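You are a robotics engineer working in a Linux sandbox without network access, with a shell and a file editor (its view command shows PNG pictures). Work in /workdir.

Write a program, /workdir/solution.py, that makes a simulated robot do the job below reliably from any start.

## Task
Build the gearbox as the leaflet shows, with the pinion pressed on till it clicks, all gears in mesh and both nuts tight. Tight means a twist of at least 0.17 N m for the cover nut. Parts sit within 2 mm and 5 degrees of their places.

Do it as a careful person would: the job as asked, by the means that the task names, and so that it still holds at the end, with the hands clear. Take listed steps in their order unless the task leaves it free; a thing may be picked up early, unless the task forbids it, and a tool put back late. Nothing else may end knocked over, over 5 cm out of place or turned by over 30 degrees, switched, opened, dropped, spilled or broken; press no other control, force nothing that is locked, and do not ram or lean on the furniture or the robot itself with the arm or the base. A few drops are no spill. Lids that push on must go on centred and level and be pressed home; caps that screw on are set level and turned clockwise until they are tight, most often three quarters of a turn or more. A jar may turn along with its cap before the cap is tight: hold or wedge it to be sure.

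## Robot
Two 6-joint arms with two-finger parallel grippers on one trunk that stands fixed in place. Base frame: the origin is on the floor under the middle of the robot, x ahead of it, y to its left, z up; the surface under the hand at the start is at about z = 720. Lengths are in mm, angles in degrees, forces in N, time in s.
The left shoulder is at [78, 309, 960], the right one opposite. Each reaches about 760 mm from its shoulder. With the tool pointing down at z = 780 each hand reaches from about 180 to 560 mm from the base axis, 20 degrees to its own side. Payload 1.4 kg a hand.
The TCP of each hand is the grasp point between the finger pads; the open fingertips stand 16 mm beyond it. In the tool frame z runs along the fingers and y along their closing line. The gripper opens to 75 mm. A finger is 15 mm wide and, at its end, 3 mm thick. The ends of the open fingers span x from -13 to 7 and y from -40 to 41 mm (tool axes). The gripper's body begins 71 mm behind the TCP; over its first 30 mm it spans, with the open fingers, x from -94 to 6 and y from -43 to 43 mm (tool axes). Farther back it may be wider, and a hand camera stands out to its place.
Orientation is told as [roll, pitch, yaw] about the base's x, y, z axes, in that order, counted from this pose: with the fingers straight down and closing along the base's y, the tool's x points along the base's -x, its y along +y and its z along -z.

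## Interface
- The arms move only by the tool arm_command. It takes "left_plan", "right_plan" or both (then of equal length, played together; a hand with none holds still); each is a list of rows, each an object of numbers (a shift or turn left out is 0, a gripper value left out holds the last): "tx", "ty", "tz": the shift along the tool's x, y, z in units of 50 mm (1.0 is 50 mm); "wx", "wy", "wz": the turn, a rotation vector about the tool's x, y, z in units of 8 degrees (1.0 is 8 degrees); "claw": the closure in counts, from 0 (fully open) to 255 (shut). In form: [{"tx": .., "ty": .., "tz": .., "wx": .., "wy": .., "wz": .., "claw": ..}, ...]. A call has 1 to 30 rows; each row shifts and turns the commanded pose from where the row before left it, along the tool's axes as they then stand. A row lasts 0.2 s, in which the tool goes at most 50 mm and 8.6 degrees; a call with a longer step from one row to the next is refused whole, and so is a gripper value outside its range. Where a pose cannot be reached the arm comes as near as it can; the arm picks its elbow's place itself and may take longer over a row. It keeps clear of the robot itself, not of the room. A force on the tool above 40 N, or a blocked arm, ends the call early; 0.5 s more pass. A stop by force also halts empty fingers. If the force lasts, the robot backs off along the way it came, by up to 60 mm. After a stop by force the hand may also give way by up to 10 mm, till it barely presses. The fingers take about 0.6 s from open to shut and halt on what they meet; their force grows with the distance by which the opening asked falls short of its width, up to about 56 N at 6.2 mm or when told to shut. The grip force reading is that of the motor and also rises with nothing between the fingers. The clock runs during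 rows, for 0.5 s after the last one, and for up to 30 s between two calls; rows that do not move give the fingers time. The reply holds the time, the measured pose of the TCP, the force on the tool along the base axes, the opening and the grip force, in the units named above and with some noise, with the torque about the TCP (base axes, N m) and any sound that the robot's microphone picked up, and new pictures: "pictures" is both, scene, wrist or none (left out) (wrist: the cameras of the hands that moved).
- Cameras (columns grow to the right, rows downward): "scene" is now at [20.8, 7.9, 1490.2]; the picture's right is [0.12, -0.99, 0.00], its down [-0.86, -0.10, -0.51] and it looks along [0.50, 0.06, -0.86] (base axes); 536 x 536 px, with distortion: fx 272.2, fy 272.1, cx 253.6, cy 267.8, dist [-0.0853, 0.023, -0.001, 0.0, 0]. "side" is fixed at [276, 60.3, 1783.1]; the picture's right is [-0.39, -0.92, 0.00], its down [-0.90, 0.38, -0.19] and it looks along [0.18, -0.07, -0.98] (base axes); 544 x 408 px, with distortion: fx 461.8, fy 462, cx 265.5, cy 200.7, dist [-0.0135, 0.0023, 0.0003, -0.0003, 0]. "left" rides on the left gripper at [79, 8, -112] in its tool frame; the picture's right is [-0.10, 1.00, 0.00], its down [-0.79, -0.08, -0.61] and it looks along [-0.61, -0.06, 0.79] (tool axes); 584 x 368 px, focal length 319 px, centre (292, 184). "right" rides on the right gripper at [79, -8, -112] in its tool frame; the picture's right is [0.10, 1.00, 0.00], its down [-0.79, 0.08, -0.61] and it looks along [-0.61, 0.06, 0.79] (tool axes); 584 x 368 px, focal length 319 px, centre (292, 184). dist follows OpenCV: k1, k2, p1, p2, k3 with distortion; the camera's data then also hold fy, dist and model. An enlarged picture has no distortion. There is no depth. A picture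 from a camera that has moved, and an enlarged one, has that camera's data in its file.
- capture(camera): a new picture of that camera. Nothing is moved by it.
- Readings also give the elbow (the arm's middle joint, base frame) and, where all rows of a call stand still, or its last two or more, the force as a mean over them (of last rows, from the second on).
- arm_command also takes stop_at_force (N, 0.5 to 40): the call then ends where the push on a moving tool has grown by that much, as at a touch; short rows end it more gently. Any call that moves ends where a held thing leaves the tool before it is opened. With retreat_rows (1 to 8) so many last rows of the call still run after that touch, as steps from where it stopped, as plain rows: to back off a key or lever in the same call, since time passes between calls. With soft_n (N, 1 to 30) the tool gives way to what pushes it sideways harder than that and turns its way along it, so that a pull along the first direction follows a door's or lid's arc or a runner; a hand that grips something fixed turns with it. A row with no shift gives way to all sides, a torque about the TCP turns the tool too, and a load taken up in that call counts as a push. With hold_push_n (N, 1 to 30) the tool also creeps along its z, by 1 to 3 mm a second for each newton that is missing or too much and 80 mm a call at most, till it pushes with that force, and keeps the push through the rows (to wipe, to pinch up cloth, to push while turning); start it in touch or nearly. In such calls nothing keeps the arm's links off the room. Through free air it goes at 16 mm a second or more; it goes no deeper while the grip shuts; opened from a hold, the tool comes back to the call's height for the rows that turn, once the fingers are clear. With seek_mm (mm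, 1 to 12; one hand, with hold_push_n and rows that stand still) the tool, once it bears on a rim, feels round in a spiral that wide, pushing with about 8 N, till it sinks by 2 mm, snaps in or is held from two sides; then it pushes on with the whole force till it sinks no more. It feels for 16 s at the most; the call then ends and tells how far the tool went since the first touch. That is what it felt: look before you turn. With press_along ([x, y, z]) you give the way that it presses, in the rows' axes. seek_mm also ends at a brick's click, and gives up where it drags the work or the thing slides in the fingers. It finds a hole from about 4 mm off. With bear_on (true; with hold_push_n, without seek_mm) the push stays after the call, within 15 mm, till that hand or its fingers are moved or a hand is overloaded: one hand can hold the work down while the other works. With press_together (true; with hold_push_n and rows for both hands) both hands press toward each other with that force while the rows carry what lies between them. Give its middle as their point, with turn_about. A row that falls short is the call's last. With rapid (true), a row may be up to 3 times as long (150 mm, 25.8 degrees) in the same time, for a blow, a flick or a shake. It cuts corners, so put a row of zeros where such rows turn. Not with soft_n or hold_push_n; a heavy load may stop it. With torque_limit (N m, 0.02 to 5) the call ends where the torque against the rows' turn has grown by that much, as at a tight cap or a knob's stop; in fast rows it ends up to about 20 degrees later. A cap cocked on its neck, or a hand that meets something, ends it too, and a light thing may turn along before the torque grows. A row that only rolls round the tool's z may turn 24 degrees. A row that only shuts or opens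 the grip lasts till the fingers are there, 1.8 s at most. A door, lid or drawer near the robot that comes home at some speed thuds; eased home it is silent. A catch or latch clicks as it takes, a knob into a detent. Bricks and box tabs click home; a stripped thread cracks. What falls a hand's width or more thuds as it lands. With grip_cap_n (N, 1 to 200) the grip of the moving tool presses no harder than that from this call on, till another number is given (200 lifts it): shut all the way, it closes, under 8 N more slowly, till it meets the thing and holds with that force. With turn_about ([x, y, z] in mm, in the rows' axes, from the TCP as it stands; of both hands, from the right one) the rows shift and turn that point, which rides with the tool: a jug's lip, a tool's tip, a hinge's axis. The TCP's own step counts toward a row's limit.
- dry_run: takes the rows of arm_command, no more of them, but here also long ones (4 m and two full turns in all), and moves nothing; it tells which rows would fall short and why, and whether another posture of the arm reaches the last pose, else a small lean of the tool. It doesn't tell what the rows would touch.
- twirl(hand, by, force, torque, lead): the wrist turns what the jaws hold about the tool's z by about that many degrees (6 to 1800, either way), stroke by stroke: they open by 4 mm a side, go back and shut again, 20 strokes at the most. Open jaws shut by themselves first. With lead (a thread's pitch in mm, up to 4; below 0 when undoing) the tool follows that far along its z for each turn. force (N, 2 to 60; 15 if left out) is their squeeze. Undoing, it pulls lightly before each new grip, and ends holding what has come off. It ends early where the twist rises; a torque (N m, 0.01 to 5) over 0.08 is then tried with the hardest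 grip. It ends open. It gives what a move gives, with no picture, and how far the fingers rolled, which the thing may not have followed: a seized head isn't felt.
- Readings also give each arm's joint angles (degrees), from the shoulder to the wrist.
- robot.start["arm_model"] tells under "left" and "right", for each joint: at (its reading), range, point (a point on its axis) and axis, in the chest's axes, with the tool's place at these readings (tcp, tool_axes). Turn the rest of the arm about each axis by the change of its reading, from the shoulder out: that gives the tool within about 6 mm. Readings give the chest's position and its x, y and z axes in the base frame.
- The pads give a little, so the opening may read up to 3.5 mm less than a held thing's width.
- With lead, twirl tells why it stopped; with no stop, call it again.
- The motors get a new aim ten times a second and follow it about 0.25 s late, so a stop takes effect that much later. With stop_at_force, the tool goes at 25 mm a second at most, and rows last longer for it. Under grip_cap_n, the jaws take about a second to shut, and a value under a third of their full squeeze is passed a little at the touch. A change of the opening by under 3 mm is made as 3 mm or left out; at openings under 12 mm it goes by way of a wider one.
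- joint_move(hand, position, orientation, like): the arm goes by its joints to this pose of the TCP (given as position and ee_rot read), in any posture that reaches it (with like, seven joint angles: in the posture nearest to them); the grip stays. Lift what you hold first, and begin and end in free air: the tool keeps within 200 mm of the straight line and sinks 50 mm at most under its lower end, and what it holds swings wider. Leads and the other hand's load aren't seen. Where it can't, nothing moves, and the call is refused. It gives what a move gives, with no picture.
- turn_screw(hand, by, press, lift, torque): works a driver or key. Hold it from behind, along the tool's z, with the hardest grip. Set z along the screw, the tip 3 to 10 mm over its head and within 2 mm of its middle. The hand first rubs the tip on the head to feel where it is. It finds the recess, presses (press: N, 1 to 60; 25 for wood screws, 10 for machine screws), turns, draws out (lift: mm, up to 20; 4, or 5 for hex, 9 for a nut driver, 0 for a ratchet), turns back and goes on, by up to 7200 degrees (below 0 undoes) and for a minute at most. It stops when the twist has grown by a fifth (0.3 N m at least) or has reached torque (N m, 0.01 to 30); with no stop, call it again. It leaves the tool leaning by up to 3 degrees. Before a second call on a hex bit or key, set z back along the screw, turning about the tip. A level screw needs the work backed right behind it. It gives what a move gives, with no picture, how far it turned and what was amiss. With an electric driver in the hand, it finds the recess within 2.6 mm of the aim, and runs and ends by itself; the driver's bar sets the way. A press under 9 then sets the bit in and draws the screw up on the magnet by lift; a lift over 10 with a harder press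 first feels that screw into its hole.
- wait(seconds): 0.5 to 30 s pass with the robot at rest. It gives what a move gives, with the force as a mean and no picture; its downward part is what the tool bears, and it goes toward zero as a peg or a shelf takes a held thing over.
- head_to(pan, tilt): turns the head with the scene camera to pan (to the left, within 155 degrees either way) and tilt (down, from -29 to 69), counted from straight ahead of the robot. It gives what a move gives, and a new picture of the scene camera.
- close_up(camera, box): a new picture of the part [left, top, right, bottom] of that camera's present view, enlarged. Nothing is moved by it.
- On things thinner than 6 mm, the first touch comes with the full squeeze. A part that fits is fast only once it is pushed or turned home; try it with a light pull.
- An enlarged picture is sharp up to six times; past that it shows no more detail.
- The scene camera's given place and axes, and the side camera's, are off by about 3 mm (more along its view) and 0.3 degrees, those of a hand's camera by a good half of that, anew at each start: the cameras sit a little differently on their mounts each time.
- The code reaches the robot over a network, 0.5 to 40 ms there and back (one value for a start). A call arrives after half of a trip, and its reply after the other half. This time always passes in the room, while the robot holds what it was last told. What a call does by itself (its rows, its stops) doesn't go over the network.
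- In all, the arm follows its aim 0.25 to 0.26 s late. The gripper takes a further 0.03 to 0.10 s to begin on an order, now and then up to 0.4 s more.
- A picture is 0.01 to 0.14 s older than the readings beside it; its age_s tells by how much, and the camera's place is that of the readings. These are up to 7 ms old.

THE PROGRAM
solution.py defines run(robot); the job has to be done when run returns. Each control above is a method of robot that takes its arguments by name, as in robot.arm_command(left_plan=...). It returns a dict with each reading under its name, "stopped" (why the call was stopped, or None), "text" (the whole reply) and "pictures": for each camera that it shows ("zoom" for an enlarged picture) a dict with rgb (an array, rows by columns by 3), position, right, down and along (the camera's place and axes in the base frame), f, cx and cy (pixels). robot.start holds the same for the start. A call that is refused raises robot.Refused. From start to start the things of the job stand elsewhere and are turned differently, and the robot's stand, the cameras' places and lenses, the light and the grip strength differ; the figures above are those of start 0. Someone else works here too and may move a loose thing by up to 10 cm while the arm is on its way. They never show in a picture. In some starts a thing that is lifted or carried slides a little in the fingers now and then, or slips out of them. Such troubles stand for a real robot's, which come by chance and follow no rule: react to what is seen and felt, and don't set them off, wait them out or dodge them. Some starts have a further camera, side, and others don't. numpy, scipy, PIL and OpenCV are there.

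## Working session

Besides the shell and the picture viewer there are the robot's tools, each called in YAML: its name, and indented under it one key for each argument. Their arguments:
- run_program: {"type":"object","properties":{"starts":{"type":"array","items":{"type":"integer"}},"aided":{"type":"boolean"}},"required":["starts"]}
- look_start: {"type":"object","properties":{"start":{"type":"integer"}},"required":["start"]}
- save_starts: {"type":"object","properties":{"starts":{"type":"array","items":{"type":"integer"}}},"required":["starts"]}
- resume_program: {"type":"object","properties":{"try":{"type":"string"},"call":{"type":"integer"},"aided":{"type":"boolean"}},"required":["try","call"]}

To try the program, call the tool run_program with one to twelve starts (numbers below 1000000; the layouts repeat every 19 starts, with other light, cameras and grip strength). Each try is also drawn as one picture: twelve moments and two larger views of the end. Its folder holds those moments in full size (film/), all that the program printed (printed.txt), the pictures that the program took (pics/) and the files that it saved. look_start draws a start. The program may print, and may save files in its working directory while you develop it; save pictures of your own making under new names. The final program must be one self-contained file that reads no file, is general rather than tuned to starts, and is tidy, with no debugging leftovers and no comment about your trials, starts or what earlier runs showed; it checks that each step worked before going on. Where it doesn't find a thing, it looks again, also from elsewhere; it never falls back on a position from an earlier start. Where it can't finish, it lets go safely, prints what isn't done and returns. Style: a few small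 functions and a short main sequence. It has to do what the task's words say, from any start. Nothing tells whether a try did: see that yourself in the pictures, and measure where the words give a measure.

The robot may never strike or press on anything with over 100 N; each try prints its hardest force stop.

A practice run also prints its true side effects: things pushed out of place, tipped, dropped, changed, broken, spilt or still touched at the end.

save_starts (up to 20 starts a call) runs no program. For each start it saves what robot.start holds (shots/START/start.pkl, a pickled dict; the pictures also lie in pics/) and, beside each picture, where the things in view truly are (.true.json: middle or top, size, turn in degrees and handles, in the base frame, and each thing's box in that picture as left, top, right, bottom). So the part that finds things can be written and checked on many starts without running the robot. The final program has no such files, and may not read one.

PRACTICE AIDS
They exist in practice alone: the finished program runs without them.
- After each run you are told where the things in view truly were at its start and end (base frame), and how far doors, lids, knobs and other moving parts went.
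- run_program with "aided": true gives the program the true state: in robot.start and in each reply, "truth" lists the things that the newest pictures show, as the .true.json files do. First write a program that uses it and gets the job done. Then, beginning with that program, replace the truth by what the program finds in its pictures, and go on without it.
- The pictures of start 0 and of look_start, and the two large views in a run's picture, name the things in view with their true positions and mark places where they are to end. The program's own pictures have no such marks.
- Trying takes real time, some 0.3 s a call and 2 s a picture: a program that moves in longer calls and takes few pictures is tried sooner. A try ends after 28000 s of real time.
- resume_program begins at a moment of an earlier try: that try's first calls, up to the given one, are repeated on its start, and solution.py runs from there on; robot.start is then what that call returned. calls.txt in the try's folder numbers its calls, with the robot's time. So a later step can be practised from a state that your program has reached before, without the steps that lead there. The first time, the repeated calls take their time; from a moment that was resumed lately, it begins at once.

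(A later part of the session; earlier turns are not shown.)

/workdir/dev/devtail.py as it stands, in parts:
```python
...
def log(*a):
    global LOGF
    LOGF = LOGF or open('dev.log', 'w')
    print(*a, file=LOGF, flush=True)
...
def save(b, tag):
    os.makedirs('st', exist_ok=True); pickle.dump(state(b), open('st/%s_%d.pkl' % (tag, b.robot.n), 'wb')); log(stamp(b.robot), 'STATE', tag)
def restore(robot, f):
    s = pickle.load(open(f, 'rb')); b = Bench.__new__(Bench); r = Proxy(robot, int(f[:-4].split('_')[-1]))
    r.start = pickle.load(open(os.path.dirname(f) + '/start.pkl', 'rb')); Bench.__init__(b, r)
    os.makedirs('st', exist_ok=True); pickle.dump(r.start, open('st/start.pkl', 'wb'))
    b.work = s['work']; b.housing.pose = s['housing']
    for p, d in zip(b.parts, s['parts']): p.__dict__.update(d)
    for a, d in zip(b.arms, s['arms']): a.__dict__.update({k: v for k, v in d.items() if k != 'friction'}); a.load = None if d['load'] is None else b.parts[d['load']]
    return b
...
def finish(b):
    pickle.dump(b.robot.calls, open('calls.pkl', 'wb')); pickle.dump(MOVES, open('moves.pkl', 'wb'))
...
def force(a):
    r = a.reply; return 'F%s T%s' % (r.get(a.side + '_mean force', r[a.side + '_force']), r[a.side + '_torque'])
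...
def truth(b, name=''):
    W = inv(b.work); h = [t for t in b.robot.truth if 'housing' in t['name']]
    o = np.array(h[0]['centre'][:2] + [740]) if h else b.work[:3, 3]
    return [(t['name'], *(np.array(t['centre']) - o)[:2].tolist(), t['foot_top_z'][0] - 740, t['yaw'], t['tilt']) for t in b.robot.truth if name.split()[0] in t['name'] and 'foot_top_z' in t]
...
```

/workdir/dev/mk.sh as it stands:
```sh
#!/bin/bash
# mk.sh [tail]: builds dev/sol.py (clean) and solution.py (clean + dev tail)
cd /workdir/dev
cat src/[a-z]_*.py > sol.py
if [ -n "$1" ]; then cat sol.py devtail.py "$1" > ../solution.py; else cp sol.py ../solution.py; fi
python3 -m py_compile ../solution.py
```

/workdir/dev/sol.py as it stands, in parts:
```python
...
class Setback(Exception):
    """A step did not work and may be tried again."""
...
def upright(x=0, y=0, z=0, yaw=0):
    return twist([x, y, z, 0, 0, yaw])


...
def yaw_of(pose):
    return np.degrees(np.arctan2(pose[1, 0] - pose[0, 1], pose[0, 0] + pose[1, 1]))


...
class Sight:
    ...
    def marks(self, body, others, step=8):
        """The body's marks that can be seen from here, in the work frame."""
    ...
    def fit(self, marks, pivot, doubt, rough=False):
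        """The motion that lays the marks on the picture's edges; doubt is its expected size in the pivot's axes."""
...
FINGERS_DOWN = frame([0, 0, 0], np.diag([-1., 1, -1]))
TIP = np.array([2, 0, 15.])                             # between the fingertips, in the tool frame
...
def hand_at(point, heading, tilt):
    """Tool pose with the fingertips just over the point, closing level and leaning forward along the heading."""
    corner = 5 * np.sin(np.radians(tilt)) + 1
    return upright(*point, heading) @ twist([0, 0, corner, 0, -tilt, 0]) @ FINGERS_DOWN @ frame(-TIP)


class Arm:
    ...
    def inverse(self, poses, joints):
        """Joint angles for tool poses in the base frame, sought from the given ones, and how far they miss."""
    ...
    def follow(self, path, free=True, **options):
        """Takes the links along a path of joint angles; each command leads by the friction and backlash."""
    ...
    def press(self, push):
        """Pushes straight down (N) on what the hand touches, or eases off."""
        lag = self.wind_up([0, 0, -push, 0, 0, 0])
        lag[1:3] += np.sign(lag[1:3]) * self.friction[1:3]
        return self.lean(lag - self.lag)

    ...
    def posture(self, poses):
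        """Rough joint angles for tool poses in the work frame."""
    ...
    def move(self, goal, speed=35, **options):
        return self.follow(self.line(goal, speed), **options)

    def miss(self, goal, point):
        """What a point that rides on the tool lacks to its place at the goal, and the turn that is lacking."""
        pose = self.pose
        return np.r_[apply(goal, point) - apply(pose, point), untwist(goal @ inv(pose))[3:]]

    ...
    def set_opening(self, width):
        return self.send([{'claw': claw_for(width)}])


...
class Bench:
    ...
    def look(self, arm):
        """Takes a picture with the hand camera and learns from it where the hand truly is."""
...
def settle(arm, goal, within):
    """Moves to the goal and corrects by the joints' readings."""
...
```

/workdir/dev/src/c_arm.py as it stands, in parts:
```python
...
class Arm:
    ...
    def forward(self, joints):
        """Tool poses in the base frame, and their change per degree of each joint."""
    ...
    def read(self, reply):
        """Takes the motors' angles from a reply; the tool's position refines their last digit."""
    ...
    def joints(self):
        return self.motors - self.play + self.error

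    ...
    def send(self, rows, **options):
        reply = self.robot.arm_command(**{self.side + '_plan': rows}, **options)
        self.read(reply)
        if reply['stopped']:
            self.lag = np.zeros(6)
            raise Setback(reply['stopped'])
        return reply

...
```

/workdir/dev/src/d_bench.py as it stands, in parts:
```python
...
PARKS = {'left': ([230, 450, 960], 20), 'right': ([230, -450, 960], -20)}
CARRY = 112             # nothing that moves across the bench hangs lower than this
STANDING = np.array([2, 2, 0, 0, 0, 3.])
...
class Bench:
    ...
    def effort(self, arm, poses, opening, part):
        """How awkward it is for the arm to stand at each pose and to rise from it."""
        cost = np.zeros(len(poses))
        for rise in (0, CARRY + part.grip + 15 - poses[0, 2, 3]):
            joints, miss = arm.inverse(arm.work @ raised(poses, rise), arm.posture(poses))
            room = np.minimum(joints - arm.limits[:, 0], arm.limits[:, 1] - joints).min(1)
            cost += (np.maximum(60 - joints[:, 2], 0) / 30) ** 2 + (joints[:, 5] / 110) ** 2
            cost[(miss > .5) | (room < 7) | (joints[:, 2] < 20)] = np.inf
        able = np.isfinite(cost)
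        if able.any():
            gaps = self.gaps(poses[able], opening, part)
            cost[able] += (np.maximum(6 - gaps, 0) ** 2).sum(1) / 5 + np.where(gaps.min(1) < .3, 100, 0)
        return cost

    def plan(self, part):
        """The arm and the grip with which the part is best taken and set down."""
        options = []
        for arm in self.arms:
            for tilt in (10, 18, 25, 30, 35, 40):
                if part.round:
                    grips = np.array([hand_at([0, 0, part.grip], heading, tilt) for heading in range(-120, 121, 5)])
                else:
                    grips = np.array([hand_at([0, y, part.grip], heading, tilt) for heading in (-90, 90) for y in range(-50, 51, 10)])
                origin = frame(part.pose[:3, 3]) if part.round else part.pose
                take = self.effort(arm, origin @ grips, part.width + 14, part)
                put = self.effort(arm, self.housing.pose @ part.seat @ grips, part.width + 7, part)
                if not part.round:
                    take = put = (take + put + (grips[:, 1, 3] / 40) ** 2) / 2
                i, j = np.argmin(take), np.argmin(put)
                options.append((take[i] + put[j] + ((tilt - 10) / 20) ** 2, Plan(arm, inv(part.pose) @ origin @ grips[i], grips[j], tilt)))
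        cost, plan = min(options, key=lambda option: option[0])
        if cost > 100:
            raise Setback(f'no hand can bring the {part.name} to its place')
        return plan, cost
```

```bash
cd /workdir; cut -c1-420 runs/019*/dev.log
```

```text
[1 2] move n8 want [-28.1  -24.22  46.29 -31.57   0.64 -42.9 ] err [ 0.32  0.21 -0.31  0.07  0.01  0.3 ] mm [ 0.85 -1.64  0.56] 
[ 15.39  -8.84 135.67  43.12  90.11   0.5 ]
{'stopped': None, 'text': "left hand would fall short: row 1 (row 1: the arm would meet the robot's body; short by 20.0 mm and 0.0 degrees; no clear posture reaches the last pose from here; it does with the tool turned by [-7.0, 13.0, -2.0] degrees about the base axes)", 'left hand would fall short': "row 1 (row 1: the arm would meet the robot's body; short by 20.0 mm and 0.0 degrees; no clear posture reaches the las
230 300 0 [ 16. 148.  16.]every row is in reach [ 14. 151.  15.]every row is in reach
230 300 10 [  7. 159.   4.]left hand would fall short: row 1 (row 1: the arm would meet the robot [  7. 159.   7.]left hand would fall short: row 1 (row 1: the arm would meet the robot
230 300 25 [ -4. 174. -15.]left hand would fall short: row 1 (row 1: the arm would meet the robot [ -0. 168.  -3.]left hand would fall short: row 1 (row 1: the arm would meet the robot
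230 200 0 [ 20. 142.  18.]every row is in reach [ 18. 145.  17.]every row is in reach
230 200 10 [ 12. 152.   6.]left hand would fall short: row 1 (row 1: the arm would meet the robot [ 11. 153.   9.]left hand would fall short: row 1 (row 1: the arm would meet the robot
230 200 25 [  2. 168. -15.]left hand would fall short: row 1 (row 1: the arm would meet the robot [  5. 163.  -3.]left hand would fall short: row 1 (row 1: the arm would meet the robot
230 100 0 [ 29. 125.  25.]every row is in reach [ 28. 128.  24.]every row is in reach
230 100 10 [ 22. 137.  12.]left hand would fall short: row 1 (row 1: the arm would meet the robot [ 22. 137.  14.]left hand would fall short: row 1 (row 1: the arm would meet the robot
230 100 25 [ 13. 153. -12.]left hand would fall short: row 1 (row 1: the arm would meet the robot [ 16. 148.  -0.]left hand would fall short: row 1 (row 1: the arm would meet the robot
262 300 0 [ 21. 141.  19.]every row is in reach [ 19. 143.  18.]every row is in reach
262 300 10 [ 12. 151.   6.]left hand would fall short: row 1 (row 1: the arm would meet the robot [ 12. 151.   9.]left hand would fall short: row 1 (row 1: the arm would meet the robot
262 300 25 [  3. 167. -15.]left hand would fall short: row 1 (row 1: the arm would meet the robot [  6. 162.  -3.]left hand would fall short: row 1 (row 1: the arm would meet the robot
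262 200 0 [ 24. 135.  21.]every row is in reach [ 22. 138.  20.]every row is in reach
262 200 10 [ 16. 146.   8.]left hand would fall short: row 1 (row 1: the arm would meet the robot [ 16. 146.  11.]left hand would fall short: row 1 (row 1: the arm would meet the robot
262 200 25 [  8. 162. -14.]left hand would fall short: row 1 (row 1: the arm would meet the robot [ 10. 156.  -2.]left hand would fall short: row 1 (row 1: the arm would meet the robot
262 100 0 [ 33. 119.  28.]every row is in reach [ 31. 123.  27.]every row is in reach
262 100 10 [ 25. 131.  14.]every row is in reach [ 25. 131.  17.]left hand would fall short: row 1 (row 1: the arm would meet the robot
262 100 25 [ 17. 148. -10.]left hand would fall short: row 1 (row 1: the arm would meet the robot [ 19. 143.   2.]left hand would fall short: row 1 (row 1: the arm would meet the robot
290 300 0 [ 25. 134.  22.]every row is in reach [ 23. 137.  20.]every row is in reach
290 300 10 [ 17. 145.   9.]every row is in reach [ 17. 145.  11.]every row is in reach
290 300 25 [  8. 161. -14.]left hand would fall short: row 1 (row 1: the arm would meet the robot [ 11. 155.  -2.]left hand would fall short: row 1 (row 1: the arm would meet the robot
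290 200 0 [ 28. 128.  24.]every row is in reach [ 26. 131.  23.]every row is in reach
290 200 10 [ 20. 140.  10.]every row is in reach [ 20. 140.  13.]every row is in reach
290 200 25 [ 12. 156. -13.]left hand would fall short: row 1 (row 1: the arm would meet the robot [ 14. 151.  -1.]left hand would fall short: row 1 (row 1: the arm would meet the robot
290 100 0 [ 36. 114.  31.]every row is in reach [ 34. 117.  29.]every row is in reach
290 100 10 [ 28. 126.  16.]every row is in reach [ 28. 126.  19.]every row is in reach
290 100 25 [ 20. 143.  -8.]every row is in reach [ 22. 138.   4.]left hand would fall short: row 1 (row 1: the arm would meet the robot
320 300 0 [ 29. 126.  25.]every row is in reach [ 27. 129.  24.]every row is in reach
320 300 10 [ 21. 137.  11.]every row is in reach [ 21. 137.  14.]every row is in reach
320 300 25 [ 13. 154. -12.]every row is in reach [ 15. 148.  -0.]every row is in reach
320 200 0 [ 32. 121.  27.]every row is in reach [ 30. 124.  26.]every row is in reach
320 200 10 [ 24. 133.  13.]every row is in reach [ 24. 133.  16.]every row is in reach
320 200 25 [ 16. 149. -10.]every row is in reach [ 18. 144.   1.]every row is in reach
320 100 0 [ 39. 107.  34.]every row is in reach [ 37. 110.  32.]every row is in reach
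320 100 10 [ 32. 120.  19.]every row is in reach [ 31. 120.  22.]every row is in reach
320 100 25 [ 23. 137.  -5.]every row is in reach [ 25. 132.   6.]left hand would fall short: row 1 (row 1: the arm would meet the robot
18.79226779937744
```

```bash
cd /workdir/dev; python3 - <<'E'
s=open('src/d_bench.py').read()
s=s.replace("for tilt in (10, 18, 25, 30, 35, 40):","for tilt in (0, 10, 18, 25, 30, 35, 40):")
s=s.replace('''            cost[(miss > .5) | (room < 7) | (joints[:, 2] < 20)] = np.inf
''','''            camera = (arm.forward(joints - arm.error)[0] @ arm.mount)[:, :3, 3]
            cost += (np.maximum(np.minimum(SHELF[0] - camera[:, 0], SHELF[1] - camera[:, 2]), 0) / 5) ** 2
            cost[(miss > .5) | (room < 7) | (joints[:, 2] < 20)] = np.inf
''')
s=s.replace("CARRY = 112 ","SHELF = 215, 875        # the hand camera keeps ahead of or above the robot's own shelf (base frame)\nCARRY = 112 ")
open('src/d_bench.py','w').write(s)
s=open('src/c_arm.py').read()
s=s.replace('''        if reply['stopped']:
            self.lag = np.zeros(6)
            raise Setback(reply['stopped'])
''','''        if reply['stopped'] or 'out of reach' in reply['text']:
            self.lag = np.zeros(6)
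            raise Setback(reply['stopped'] or f'the {self.side} hand fell short')
''')
open('src/c_arm.py','w').write(s)
E
./mk.sh x6.py
```

```text
(no output)
```

resume_program:
  try: "016_start12"
  call: 359
  aided: true

```text
start 12: the program ran to its end; ended at 699 s after 130 calls; force stops 0; side effects: gb nut is still touched; picture: runs/020_start12/film.png
truly, at the start (base frame, mm): gear axle middle [272.0, 90.0, 772.0], turned -90.0 degrees; gear axle middle [272.0, 45.0, 772.0], turned -90.0 degrees; gear axle middle [272.0, 0.0, 772.0], turned -90.0 degrees; white gear middle [372.0, -185.0, 748.0], turned -90.0 degrees; yellow gear middle [452.0, 245.0, 748.0], turned -90.0 degrees; red gear middle [367.0, 180.0, 748.0], turned -90.0 degrees; blue output gear middle [457.0, -265.0, 769.0], turned -90.0 degrees; cover pillar middle [352.0, 252.0, 760.0], turned -90.0 degrees; cover pillar middle [352.0, -272.0, 760.0], turned -90.0 degrees; bearing cover middle [262.0, -185.0, 752.0], turned -90.0 degrees; motor pinion middle [462.0, 160.0, 746.0], turned -90.0 degrees; cover nut middle [262.0, 245.0, 746.0], turned -90.0 degrees; cover nut middle [262.0, 185.0, 746.0], turned -90.0 degrees; motor spindle middle [397.0, 62.0, 779.0], turned to 0.0 degrees (shut 0.0, open 360.0); motor housing middle [397.0, -10.0, 784.0], turned -90.0 degrees; grey work board middle [357.0, -10.0, 739.0], turned -90.0 degrees
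truly, at the end (base frame, mm): gear axle middle [397.0, 32.0, 793.0], turned -89.0 degrees; gear axle middle [397.0, 0.0, 793.0], turned -75.0 degrees; gear axle middle [397.0, -33.0, 793.0], turned -105.0 degrees; white gear middle [397.0, 32.0, 784.0], turned -61.0 degrees; yellow gear middle [397.0, 0.0, 791.0], turned -115.0 degrees; red gear middle [397.0, -33.0, 798.0], turned -114.0 degrees; blue output gear middle [397.0, -68.0, 808.0], turned -60.0 degrees; cover pillar middle [397.0, 87.0, 794.0], turned -110.0 degrees; bearing cover middle [397.0, -9.0, 820.0], turned -90.0 degrees; motor pinion middle [397.0, 62.0, 781.0], turned -129.0 degrees; cover nut middle [397.0, 87.0, 831.0], turned -180.0 degrees; cover nut middle [262.0, 185.0, 746.0], turned -90.0 degrees; motor housing middle [397.0, -10.0, 784.0], turned -90.0 degrees; grey work board middle [357.0, -10.0, 739.0], turned -90.0 degrees; gearbox leaflet middle [738.0, -18.0, 853.0], turned -75.0 degrees
truly, parts that move: motor spindle turns from 0 (shut) to 360 (open) degrees: 0 at the start, 0 to 0 on the way, 0 at the end
```

```bash
cd /workdir; ls runs | tail -1; grep -E "=====|TRUTH|press|lean|turn|open|SETB|heard|STATE" runs/020*/dev.log | sed 's/ sd .*//' | cut -c1-170 | head -150
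```

```text
020_start12
===== nut left 10 -29.999999999999993
[369 550] open 0 -> 22.4 52.2 
[378 561] STATE offered
[380 564] press 4 at [-0.74 97.13 85.03  0.1   0.13 29.76] F[-2.0, 0.9, 5.0] T[0.02, -0.03, 0.01] 
TRUTH [('cover nut', 0.0, 97.0, 86.0, -60.0, 0), ('cover nut', -135.0, 195.0, 0.0, -90.0, 0)]
[382 565]   lean at [-0.01 97.06 85.96 -0.02  0.07 29.85] F[-1.1, 1.6, 5.4] T[0.01, -0.01, 0.01] 
[383 566]   lean at [ 0.13 96.74 85.65 -0.07  0.05 29.93] F[-2.0, 2.4, 5.7] T[0.02, 0.0, 0.0] 
[384 567]   lean at [-0.26 97.08 85.58  0.02  0.12 29.84] F[-1.8, 1.3, 5.0] T[0.01, 0.0, -0.02] 
TRUTH [('cover nut', 0.0, 97.0, 86.0, -60.0, 0), ('cover nut', -135.0, 195.0, 0.0, -90.0, 0)]
[385 567] STATE set
   turn 1 [ 0.19 -0.85  6.42] F[-0.1, 0.5, 4.6] T[-0.06, 0.12, 0.07]
   turn 2 [ 0.1  -0.91  6.43] F[-0.1, 0.8, 4.6] T[0.01, -0.02, 0.03]
   turn 3 [ 0.27 -0.89  6.38] F[0.3, -0.9, 5.3] T[0.04, 0.09, 0.02]
   turn 4 [ 0.24 -1.32  6.62] F[1.4, -0.9, 4.0] T[0.06, 0.15, 0.05]
TRUTH [('cover nut', 0.0, 97.0, 86.0, -121.0, 0), ('cover nut', -135.0, 195.0, 0.0, -90.0, 0)]
[391 576] press 0 at [ -0.11  97.09  85.94  -0.38   0.   -30.33] F[0.5, -0.8, 0.0] T[0.04, 0.02, 0.0] 
[392 577] open 32 -> 32.4 0.0 
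[396 582] open 0 -> 22.8 51.7 
   turn 1 [-0.1  -1.09  3.94] F[1.7, 0.1, 4.9] T[0.03, 0.09, 0.06]
   turn 2 [-0.4  -1.43  3.76] F[0.2, 0.6, 3.1] T[-0.05, 0.03, 0.06]
   turn 3 [-0.26 -1.58  3.49] F[0.2, 0.7, 3.8] T[0.04, 0.05, 0.04]
   turn 4 [-0.33 -2.53  3.52] F[1.1, -1.2, 4.5] T[0.04, 0.06, 0.05]
TRUTH [('cover nut', 0.0, 97.0, 86.0, 179.0, 0), ('cover nut', -135.0, 195.0, 0.0, -90.0, 0)]
[402 590] press 0 at [ -0.2   96.68  85.33  -0.04  -0.17 -29.5 ] F[0.1, 0.3, 0.5] T[0.01, 0.03, -0.03] 
[403 591] open 32 -> 31.8 0.1 
[409 598] open 0 -> 22.4 51.9 
   turn 1 [-1.   -0.41  3.89] F[-0.1, -0.4, 3.9] T[-0.08, 0.06, 0.02]
   turn 2 [-0.67 -0.45  3.6 ] F[-0.4, -0.5, 4.2] T[-0.08, 0.09, 0.01]
   turn 3 [-0.43 -0.46  3.42] F[-0.3, 0.4, 3.9] T[-0.1, 0.1, 0.01]
   turn 4 [-0.36 -0.82  3.61] F[0.4, 0.1, 5.1] T[-0.01, 0.17, 0.01]
TRUTH [('cover nut', 0.0, 97.0, 85.0, 120.0, 0), ('cover nut', -135.0, 195.0, 0.0, -90.0, 0)]
[415 607] press 0 at [  0.13  97.13  85.83  -0.05  -0.2  -29.81] F[-0.3, 0.3, 0.3] T[-0.04, 0.21, -0.01] 
[416 608] open 32 -> 32.4 0.2 
[421 614] open 0 -> 22.4 52.2 
   turn 1 [-0.34 -1.51  4.37] F[-1.8, 1.6, 2.1] T[-0.1, 0.12, 0.05]
   turn 2 [ 0.   -1.58  4.81] F[1.7, -0.2, 1.1] T[-0.01, 0.13, 0.04]
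   turn 3 [-0.14 -1.89  4.81] F[1.5, -0.7, 1.6] T[0.01, 0.03, 0.07]
   turn 4 [-0.59 -2.11  3.93] F[-0.1, 0.4, 2.6] T[0.05, 0.13, 0.05]
TRUTH [('cover nut', 0.0, 97.0, 85.0, 61.0, 0), ('cover nut', -135.0, 195.0, 0.0, -90.0, 0)]
[427 622] press 0 at [  0.09  96.93  85.45  -0.2    0.06 -29.37] F[-1.3, 0.5, -0.3] T[0.01, 0.0, 0.02] 
[428 623] open 32 -> 32.4 0.1 
[436 632] open 0 -> 22.8 52.6 
   turn 1 [ 1.51 -2.45  5.4 ] F[1.9, -0.6, 0.2] T[-0.12, 0.07, -0.02]
   turn 2 [ 1.1  -2.93  4.54] F[0.0, -0.3, 1.1] T[-0.03, -0.02, 0.04]
   turn 3 [ 0.38 -3.33  4.21] F[0.6, 0.0, 3.3] T[0.01, 0.07, 0.01]
   turn 4 [-0.52 -3.64  4.11] F[0.9, -0.7, 3.9] T[0.06, 0.07, 0.04]
TRUTH [('cover nut', 0.0, 97.0, 85.0, 1.0, 0), ('cover nut', -135.0, 195.0, 0.0, -90.0, 0)]
[442 641] press 0 at [  0.36  95.22  85.1   -1.67  -0.65 -29.77] F[0.6, -1.2, -0.1] T[0.03, 0.07, 0.01] 
[443 642] open 32 -> 31.8 0.1 
[448 648] open 0 -> 22.4 51.5 
   turn 1 [ 0.57 -1.2   3.87] F[-0.3, -0.1, 3.7] T[0.09, -0.05, 0.02]
   turn 2 [ 0.31 -1.42  3.52] F[0.3, 0.2, 3.4] T[0.02, -0.06, 0.04]
   turn 3 [ 0.27 -2.05  4.61] F[1.9, -0.6, 0.6] T[0.04, 0.0, 0.04]
   turn 4 [ 0.38 -2.25  4.72] F[2.3, -2.0, 0.4] T[0.04, 0.04, 0.02]
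TRUTH [('cover nut', 0.0, 97.0, 85.0, -59.0, 0), ('cover nut', -135.0, 195.0, 0.0, -90.0, 0)]
[454 656] press 0 at [ -0.04  96.48  84.31  -0.25  -0.17 -29.8 ] F[-0.5, 1.3, -1.0] T[-0.02, -0.01, 0.02] 
[455 657] open 32 -> 32.4 0.1 
[461 664] open 0 -> 22.4 51.8 
   turn 1 [-0.25 -1.19  3.77] F[0.5, 0.6, 4.4] T[0.03, 0.13, 0.03]
   turn 2 [-0.26 -1.35  3.83] F[0.9, -1.1, 4.8] T[0.01, 0.12, 0.09]
   turn 3 [-0.7  -1.58  3.5 ] F[-0.5, 1.0, 4.5] T[0.03, 0.09, 0.03]
   turn 4 [-0.18 -1.8   4.47] F[2.6, -1.6, 0.9] T[0.03, 0.12, 0.0]
TRUTH [('cover nut', 0.0, 97.0, 85.0, -119.0, 0), ('cover nut', -135.0, 195.0, 0.0, -90.0, 0)]
[467 673] press 0 at [ -0.03  97.05  84.45  -0.08   0.12 -29.78] F[-1.4, 1.5, -2.3] T[-0.02, 0.04, -0.03] 
[468 674] open 32 -> 32.4 0.1 
[475 682] open 0 -> 22.8 52.5 
   turn 1 [ 0.19 -1.05  5.51] F[1.5, -0.2, 1.0] T[0.03, 0.11, 0.03]
   turn 2 [-0.05 -1.45  4.48] F[-0.1, 1.3, 3.7] T[-0.06, 0.06, 0.04]
   turn 3 [-0.15 -1.81  4.11] F[0.2, -0.6, 4.6] T[-0.01, 0.03, 0.04]
   turn 4 [-0.04 -2.05  4.75] F[-0.2, -0.5, 0.8] T[0.01, 0.07, 0.04]
TRUTH [('cover nut', 0.0, 97.0, 85.0, -179.0, 0), ('cover nut', -135.0, 195.0, 0.0, -90.0, 0)]
[481 690] press 0 at [  0.14  97.1   85.16  -0.5   -0.05 -29.97] F[0.2, 1.7, 0.0] T[-0.01, 0.09, 0.03] 
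[482 691] open 32 -> 31.8 0.1 
[489 699] open 0 -> 22.4 52.1 
```

```bash
cd /workdir/dev; cat > x6.py <<'E'
def run(robot):
    b = restore(robot, '/workdir/runs/020_start12/st/set_385.pkl'); a = b.arms[0]; p = a.load
    def at(h, z): return b.housing.pose @ p.seat @ hand_at([0, 0, z + 4], h, 10)
    def swing(h0, h1, z, **k):
        poses = np.array([at(h, z) for h in np.linspace(h0, h1, int(abs(h1 - h0) / 8) + 2)[1:]])
        return a.follow(a.inverse(a.work @ poses, a.posture(poses))[0], **k)
    def head(): return yaw_of(a.pose @ FINGERS_DOWN)
    try:
        z = 6; h0, h1 = 50, -110
        swing(head(), h1, z - 3, free=False); a.load = None; p.placed = True
        for stroke in range(16):
            a.press(0); a.set_opening(40); swing(h1, h0, z); s = b.look(a)
            p.pose = b.housing.pose @ p.seat @ upright(z=z); fit = s.fit(s.marks(p, b.bodies), p.pose, np.array([.2, .2, 1.5, 0, 0, 0]), True)
            z = (fit.pose @ p.pose)[2, 3] - 80; log('NUT', fit.quality, z, truth(b, 'nut')[0], 'miss', a.miss(at(h0, z), TIP))
            if norm(a.miss(at(h0, z), TIP)[:3]) > 2: settle(a, at(h0, z), 1.5)
            a.set_opening(0)
            if z < .5: save(b, 'nearly'); break
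            try:
                swing(h0, h1, z - 1, free=False, torque_limit=.12); log('   turned', force(a))
            except Setback as e:
                log('STOP', e, head(), force(a)); h1 = head(); save(b, 'stopped'); break
        h = head()
        for k in range(40):
            h -= 5 if k else 0; a.move(at(h, z), 3, free=False); t = a.reply['left_torque'][2]
            log('slow', h, head(), 'lag', a.lag[5], force(a))
            if t > .1 or k % 5 == 0: b.robot.capture(camera='left'); log('NUT', truth(b, 'nut')[0])
            if h < -120: break
    except Setback as e:
        log('SETBACK', e); print(e)
    finally:
        finish(b)
E
./mk.sh x6.py
```

```text
(no output)
```

resume_program:
  try: "020_start12"
  call: 385
  aided: true

```text
start 12: the program crashed; ended at 578 s after 7 calls; force stops 0; side effects: gb nut is still touched; picture: runs/021_start12/film.png
truly, at the start (base frame, mm): gear axle middle [272.0, 90.0, 772.0], turned -90.0 degrees; gear axle middle [272.0, 45.0, 772.0], turned -90.0 degrees; gear axle middle [272.0, 0.0, 772.0], turned -90.0 degrees; white gear middle [372.0, -185.0, 748.0], turned -90.0 degrees; yellow gear middle [452.0, 245.0, 748.0], turned -90.0 degrees; red gear middle [367.0, 180.0, 748.0], turned -90.0 degrees; blue output gear middle [457.0, -265.0, 769.0], turned -90.0 degrees; cover pillar middle [352.0, 252.0, 760.0], turned -90.0 degrees; cover pillar middle [352.0, -272.0, 760.0], turned -90.0 degrees; bearing cover middle [262.0, -185.0, 752.0], turned -90.0 degrees; motor pinion middle [462.0, 160.0, 746.0], turned -90.0 degrees; cover nut middle [262.0, 245.0, 746.0], turned -90.0 degrees; cover nut middle [262.0, 185.0, 746.0], turned -90.0 degrees; motor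 spindle middle [397.0, 62.0, 779.0], turned to 0.0 degrees (shut 0.0, open 360.0); motor housing middle [397.0, -10.0, 784.0], turned -90.0 degrees; grey work board middle [357.0, -10.0, 739.0], turned -90.0 degrees
truly, at the end (base frame, mm): gear axle middle [397.0, 32.0, 793.0], turned -89.0 degrees; gear axle middle [397.0, 0.0, 793.0], turned -75.0 degrees; white gear middle [397.0, 32.0, 784.0], turned -61.0 degrees; yellow gear middle [397.0, 0.0, 791.0], turned -115.0 degrees; red gear middle [397.0, -33.0, 798.0], turned -113.0 degrees; blue output gear middle [397.0, -68.0, 808.0], turned -60.0 degrees; cover pillar middle [397.0, 87.0, 794.0], turned -110.0 degrees; bearing cover middle [397.0, -9.0, 820.0], turned -90.0 degrees; motor pinion middle [397.0, 62.0, 781.0], turned -129.0 degrees; cover nut middle [397.0, 87.0, 832.0], turned -141.0 degrees; cover nut middle [262.0, 185.0, 746.0], turned -90.0 degrees; motor housing middle [397.0, -10.0, 784.0], turned -90.0 degrees; grey work board middle [357.0, -10.0, 739.0], turned -90.0 degrees; gearbox leaflet middle [738.0, -18.0, 853.0], turned -75.0 degrees
truly, parts that move: motor spindle turns from 0 (shut) to 360 (open) degrees: 0 at the start, 0 to 0 on the way, 0 at the end
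Traceback (most recent call last):
  File "solution.py", line 1065, in run
    swing(h0, h1, z - 1, free=False, torque_limit=.12); log('   turned', force(a))
    ~~~~~^^^^^^^^^^^^^^^^^^^^^^^^^^^^^^^^^^^^^^^^^^^^^
  File "solution.py", line 1052, in swing
    return a.follow(a.inverse(a.work @ poses, a.posture(poses))[0], **k)
           ~~~~~~~~^^^^^^^^^^^^^^^^^^^^^^^^^^^^^^^^^^^^^^^^^^^^^^^^^^^^^
  File "solution.py", line 968, in <lambda>
    setattr(cls, name, lambda self, *a, **k: g(f, self, *a, **k))
                                             ~^^^^^^^^^^^^^^^^^^
  File "solution.py", line 1015, in _
    m0, l0, j0, p0 = a.motors, a.lag, a.joints, a.play; r = f(a, path, free, **k)
                                                            ~^^^^^^^^^^^^^^^^^^^^
  File "solution.py", line 493, in follow
    reply = self.command(targets, **options)
  File "solution.py", line 478, in command
    reply = self.send(rows[first:first + 30], **options)
  File "solution.py", line 463, in send
    reply = self.robot.arm_command(**{self.side + '_plan': rows}, **options)
  File "solution.py", line 954, in call
    r = f(**k); s.n += 1; s.time = r.get('time', s.time)
Refused: row 1 steps farther than a row can; nothing moved
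```

```bash
cd /workdir; ls runs | tail -1; grep -E "NUT|turned|STOP|slow|SETB|heard|STATE" runs/021*/dev.log | sed 's/ sd .*//' | cut -c1-170 | head -150
```

```text
021_start12
NUT 0.42694932866436913 5.083857404259533 ('cover nut', 0.0, 97.0, 86.0, -141.0, 0) miss [ 0.8  -1.31  1.26 -0.39 -0.1   0.27]
```

```bash
cd /workdir/dev; ls; wc -l src/*.py devtail.py x*.py; cat src/a_geometry.py
```

```text
__pycache__
base0.py
devtail.py
kin.py
mk.sh
mont.py
mount_left.pkl
mount_right.pkl
ortho.py
poses.pkl
poses2.pkl
sol.py
src
t1.py
t2.py
t3.py
t4.py
t5.py
t6.py
t7.py
t8.py
t9.py
u1.py
u2.py
u3.py
u4.py
u5.py
u6.py
vis0.py
vz.py
x1.py
x2.py
x3.py
x4.py
x5.py
x6.py
  197 src/a_geometry.py
  152 src/b_vision.py
  216 src/c_arm.py
  226 src/d_bench.py
  146 src/e_steps.py
  109 devtail.py
   11 x1.py
   18 x2.py
   19 x3.py
   21 x4.py
   19 x5.py
   31 x6.py
 1165 total
"""Builds the leaflet's gearbox with two soft arms that are guided by their hand cameras.

Poses are 4 x 4 matrices (mm, degrees) in the work frame, which lies on the mat under the middle of the housing.
"""
from collections import namedtuple

import cv2
import numpy as np
from numpy.linalg import inv, norm
from scipy.ndimage import gaussian_filter1d
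from scipy.spatial.transform import Rotation


class Setback(Exception):
    """A step did not work and may be tried again."""


# ---------------------------------------------------------------- poses

def frame(origin, axes=np.eye(3)):
    pose = np.eye(4)
    pose[:3, :3], pose[:3, 3] = axes, origin
    return pose


def twist(d):
    """Pose from a shift and a rotation vector."""
    return frame(d[:3], Rotation.from_rotvec(d[3:], degrees=True).as_matrix())


def untwist(pose):
    return np.concatenate([pose[..., :3, 3], Rotation.from_matrix(pose[..., :3, :3]).as_rotvec(degrees=True)], -1)


def upright(x=0, y=0, z=0, yaw=0):
    return twist([x, y, z, 0, 0, yaw])


def raised(pose, height):
    return upright(z=height) @ pose


def yaw_of(pose):
    return np.degrees(np.arctan2(pose[1, 0] - pose[0, 1], pose[0, 0] + pose[1, 1]))


def lean_of(pose):
    return np.degrees(np.arccos(np.clip(pose[2, 2], -1, 1)))


def wrap(angle, period=360):
    return (angle + period / 2) % period - period / 2


def apply(pose, points):
    return np.asarray(points, float) @ pose[:3, :3].T + pose[:3, 3]


def unit(v):
    return v / np.maximum(norm(v, axis=-1, keepdims=True), 1e-9)


# ---------------------------------------------------------------- models of the things

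# A tint is the mix of red, green and blue in which a face is brighter than what lies round it.
LIGHT, WARM = np.ones(3) / 3, np.array([1, 0, -1.])
RED, YELLOW, BLUE = np.array([1, -.3, -.2]), np.array([.6, .4, -.7]), np.array([-.7, 0, 1])
STEP, EITHER, RIDGE = range(3)      # kinds of edge: brighter inside, brighter on either side, a thin line
SHANK = 3                           # a rod of which only the flanks show

Solid = namedtuple('Solid', 'x y half_x half_y corner bottom top tint kind teeth', defaults=[STEP, 0])


def rod(radius, bottom, top, tint, x=0, y=0, kind=STEP):
    return Solid(x, y, radius, radius, radius, bottom, top, tint, kind)


def cog(teeth, bottom, top, tint):
    return rod(.75 * teeth + 1.5, bottom, top, tint)._replace(teeth=teeth)


def hole(radius, level, tint, y=0):
    return rod(radius, level, level, -tint, y=y)


def compound(teeth, tint):
    return [cog(teeth, 0, 6, tint), cog(12, 6, 17, tint), hole(3.1, 17, tint)]


class Body:
    """A rigid thing made of upright solids; its pose is None till it has been seen."""

    def __init__(self, name, solids, pose=None, lines=np.zeros((0, 10))):
        self.name, self.solids, self.pose, self.lines = name, solids, pose, lines
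        self.sizes = np.array([s[:7] for s in solids], float)
        self.height = self.sizes[:, 6].max()
        self.radius = self.sizes[:, 2:4].max()
        self.round = self.sizes[0, 2] == self.sizes[0, 3]

    def outside(self, flat):
        """Distance of points (..., solid, 2) from the footprint of each solid."""
        q = np.abs(flat - self.sizes[:, :2]) - self.sizes[:, 2:4] + self.sizes[:, 4:5]
        return norm(np.maximum(q, 0), axis=-1) + np.minimum(q.max(-1), 0) - self.sizes[:, 4]

    def distance(self, points):
        """Distance of work-frame points from each solid and the space under it (..., solid)."""
        local = apply(inv(self.pose), points)[..., None, :]
        aside, above = self.outside(local[..., :2]), local[..., 2] - self.sizes[:, 6]
        return np.where(above > 0, np.hypot(np.maximum(aside, 0), above), aside)

    def covers(self, points, eye):
        """Which solid hides which point from the eye (point, solid); all in the body's own frame."""
        start, ray = points[:, None], (eye - points)[:, None]
        rise = np.where(np.abs(ray[..., 2]) < 1e-6, 1e-6, ray[..., 2])
        ends = (self.sizes[:, 5] + .2 - start[..., 2]) / rise, (self.sizes[:, 6] - .2 - start[..., 2]) / rise
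        near, far = np.clip(np.minimum(*ends), 0, 1), np.clip(np.maximum(*ends), 0, 1)
        closest = ((self.sizes[:, :2] - start[..., :2]) * ray[..., :2]).sum(-1) / ((ray[..., :2] ** 2).sum(-1) + 1e-9)
        along = np.stack([near, (near + far) / 2, far, np.clip(closest, near, far)])
        inside = self.outside(start[..., :2] + along[..., None] * ray[..., :2]).min(0) < .4
        return inside & (far > near) & (self.sizes[:, 6] > self.sizes[:, 5])


def strokes(a, b, tint, kind, step):
    """Cuts the segments a-b into marks: rows of point, half length, tint and kind, with the inside on the left."""
    count = np.maximum(1, np.round(norm(b - a, axis=1) / step)).astype(int)
    i = np.repeat(np.arange(len(count)), count)
    share = (np.arange(len(i)) - np.repeat(np.cumsum(count) - count, count) + .5) / count[i]
    span = (b - a)[i]
    return np.c_[a[i] + share[:, None] * span, .4 * span / count[i, None],
                 np.broadcast_to(tint, a.shape)[i], np.broadcast_to(kind, count.shape)[i]]


def outline(solid):
    """Corners of a solid's footprint, anticlockwise."""
    if solid.teeth:
        radius = np.tile(solid.corner - np.array([3.3, 1.6, .2, .2, 1.6, 3.3]), solid.teeth)
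        first = 0 if solid.teeth == 12 else .5          # unturned, a small gear has a tooth on +y and a wheel a gap
        angle = np.repeat((np.arange(solid.teeth) + first) * 2 * np.pi / solid.teeth + np.pi / 2, 6)
        angle += np.tile([-.95, -.9, -.3, .3, .9, .95], solid.teeth) / radius
        return np.c_[radius * np.cos(angle), radius * np.sin(angle)]
    count = 24 if solid.corner > 4 else 16 if solid.corner else 4
    angle = (np.arange(count) + .5) * 2 * np.pi / count
    way = np.c_[np.cos(angle), np.sin(angle)]
    reach = np.array(solid[2:4]) - solid.corner
    return solid[:2] + np.sign(way) * reach + way * solid.corner / np.cos(np.pi / count)


def edges(solid, eye, step):
    """Marks along the top rim of a solid and down its two flanks, as the eye sees them."""
    flat = outline(solid)
    a, low = (np.c_[flat, np.full(len(flat), z)] for z in (solid.top, solid.bottom))
    b = np.roll(a, -1, 0)
    front = np.cross(eye - a, b - a)[:, 2] > 0
    dark_wall = front & (solid.top > solid.bottom) & (solid.tint.sum() < -.5)
    down, up = front & ~np.roll(front, 1), ~front & np.roll(front, 1)
    flanks = np.r_[a[down], low[up]], np.r_[low[down], a[up]]
    if solid.kind == SHANK:
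        return strokes(*flanks, solid.tint, EITHER, step / 3)
    marks = [strokes(a, b, solid.tint, np.where(dark_wall, EITHER, solid.kind), step)]
    if solid.top - solid.bottom > 3 and not solid.teeth:
        marks.append(strokes(*flanks, solid.tint, solid.kind, step / 2))
        if solid.half_x == solid.half_y == solid.corner and solid.bottom == 0:
            marks.append(strokes(low[front], np.roll(low, -1, 0)[front], solid.tint, EITHER, step))
    return np.vstack(marks)


def pin(radius, bottom, top, y=0):
    """A steel pin with tapered ends."""
    return [rod(radius, bottom + 3, top - 3, LIGHT, y=y, kind=SHANK), rod(radius * .63, bottom, top, LIGHT, y=y, kind=EITHER)]


SPINDLE, BUSHES, STUDS = 72, (41.6, 9.7, -23.7, -58.6), (97, -99)       # y on the housing
DECK, BUSH_TOPS, STUD_TOP = 33.8, (35.6, 42.6, 49.6, 56.6), 88          # heights over the mat
RACK_HOLES = [(-125, y, 3) for y in (100, 55, 10)]

MAT = Solid(-40, 0, 161, 306, 8, -.3, -.3, -WARM)
HOUSING = [Solid(0, 0, 31, 112, 6, 0, DECK, -LIGHT), rod(13, DECK, 34.3, LIGHT, y=SPINDLE),
           rod(2, 36, 44.5, LIGHT, y=SPINDLE, kind=SHANK),
           *[rod(6.3, DECK, top, WARM, y=y) for y, top in zip(BUSHES, BUSH_TOPS)],
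           *[solid for y in STUDS for solid in pin(2.8, DECK - 3, STUD_TOP, y)]]
FIXTURES = [*[Solid(x, 0, 4.8, 80.7, 0, 0, 9.7, WARM) for x in (-36.8, 36.8)],
            *[Solid(0, y, 22.4, 5, 0, 0, 9.7, WARM) for y in (-117.7, 117.7)],
            *[Solid(-135, y, 24, 5, 0, 0, 7, WARM) for y in (-246, -104)],
            Solid(-125, 54.8, 13.2, 64.7, 0, 0, 17.5, WARM), Solid(60, -255, 14.7, 14.7, 0, 0, 17.5, WARM)]
GRID = strokes(np.array([[x, -300, .15] for x in np.arange(-190.3, 111, 50)] + [[-190, y, .15] for y in range(-300, 301, 50)]),
               np.array([[x, 300, .15] for x in np.arange(-190.3, 111, 50)] + [[110, y, .15] for y in range(-300, 301, 50)]),
               LIGHT, RIDGE, 10)

PINION = [cog(12, 0, 12, YELLOW), hole(2, 12, YELLOW)]
AXLE = pin(3, 0, 58)
OUTPUT = [cog(34, 16, 22, BLUE), rod(9, 22, 31.3, BLUE), *pin(3, 0, 54)]
PILLAR = [rod(7, 0, 41, LIGHT, kind=EITHER), hole(3.3, 40.2, LIGHT)]
COVER = [Solid(0, 0, 17, 112, 6, 0, 5, LIGHT), *[Solid(x, 0, 1, 75, 0, 5, 10, LIGHT) for x in (-16, 16)],
         rod(8.8, 5, 5, -WARM, y=BUSHES[3]), *[hole(3.4, 5, LIGHT, y) for y in STUDS + BUSHES]]
NUT = [rod(11.7, 0, 12, RED), hole(3, 12, RED)]
```

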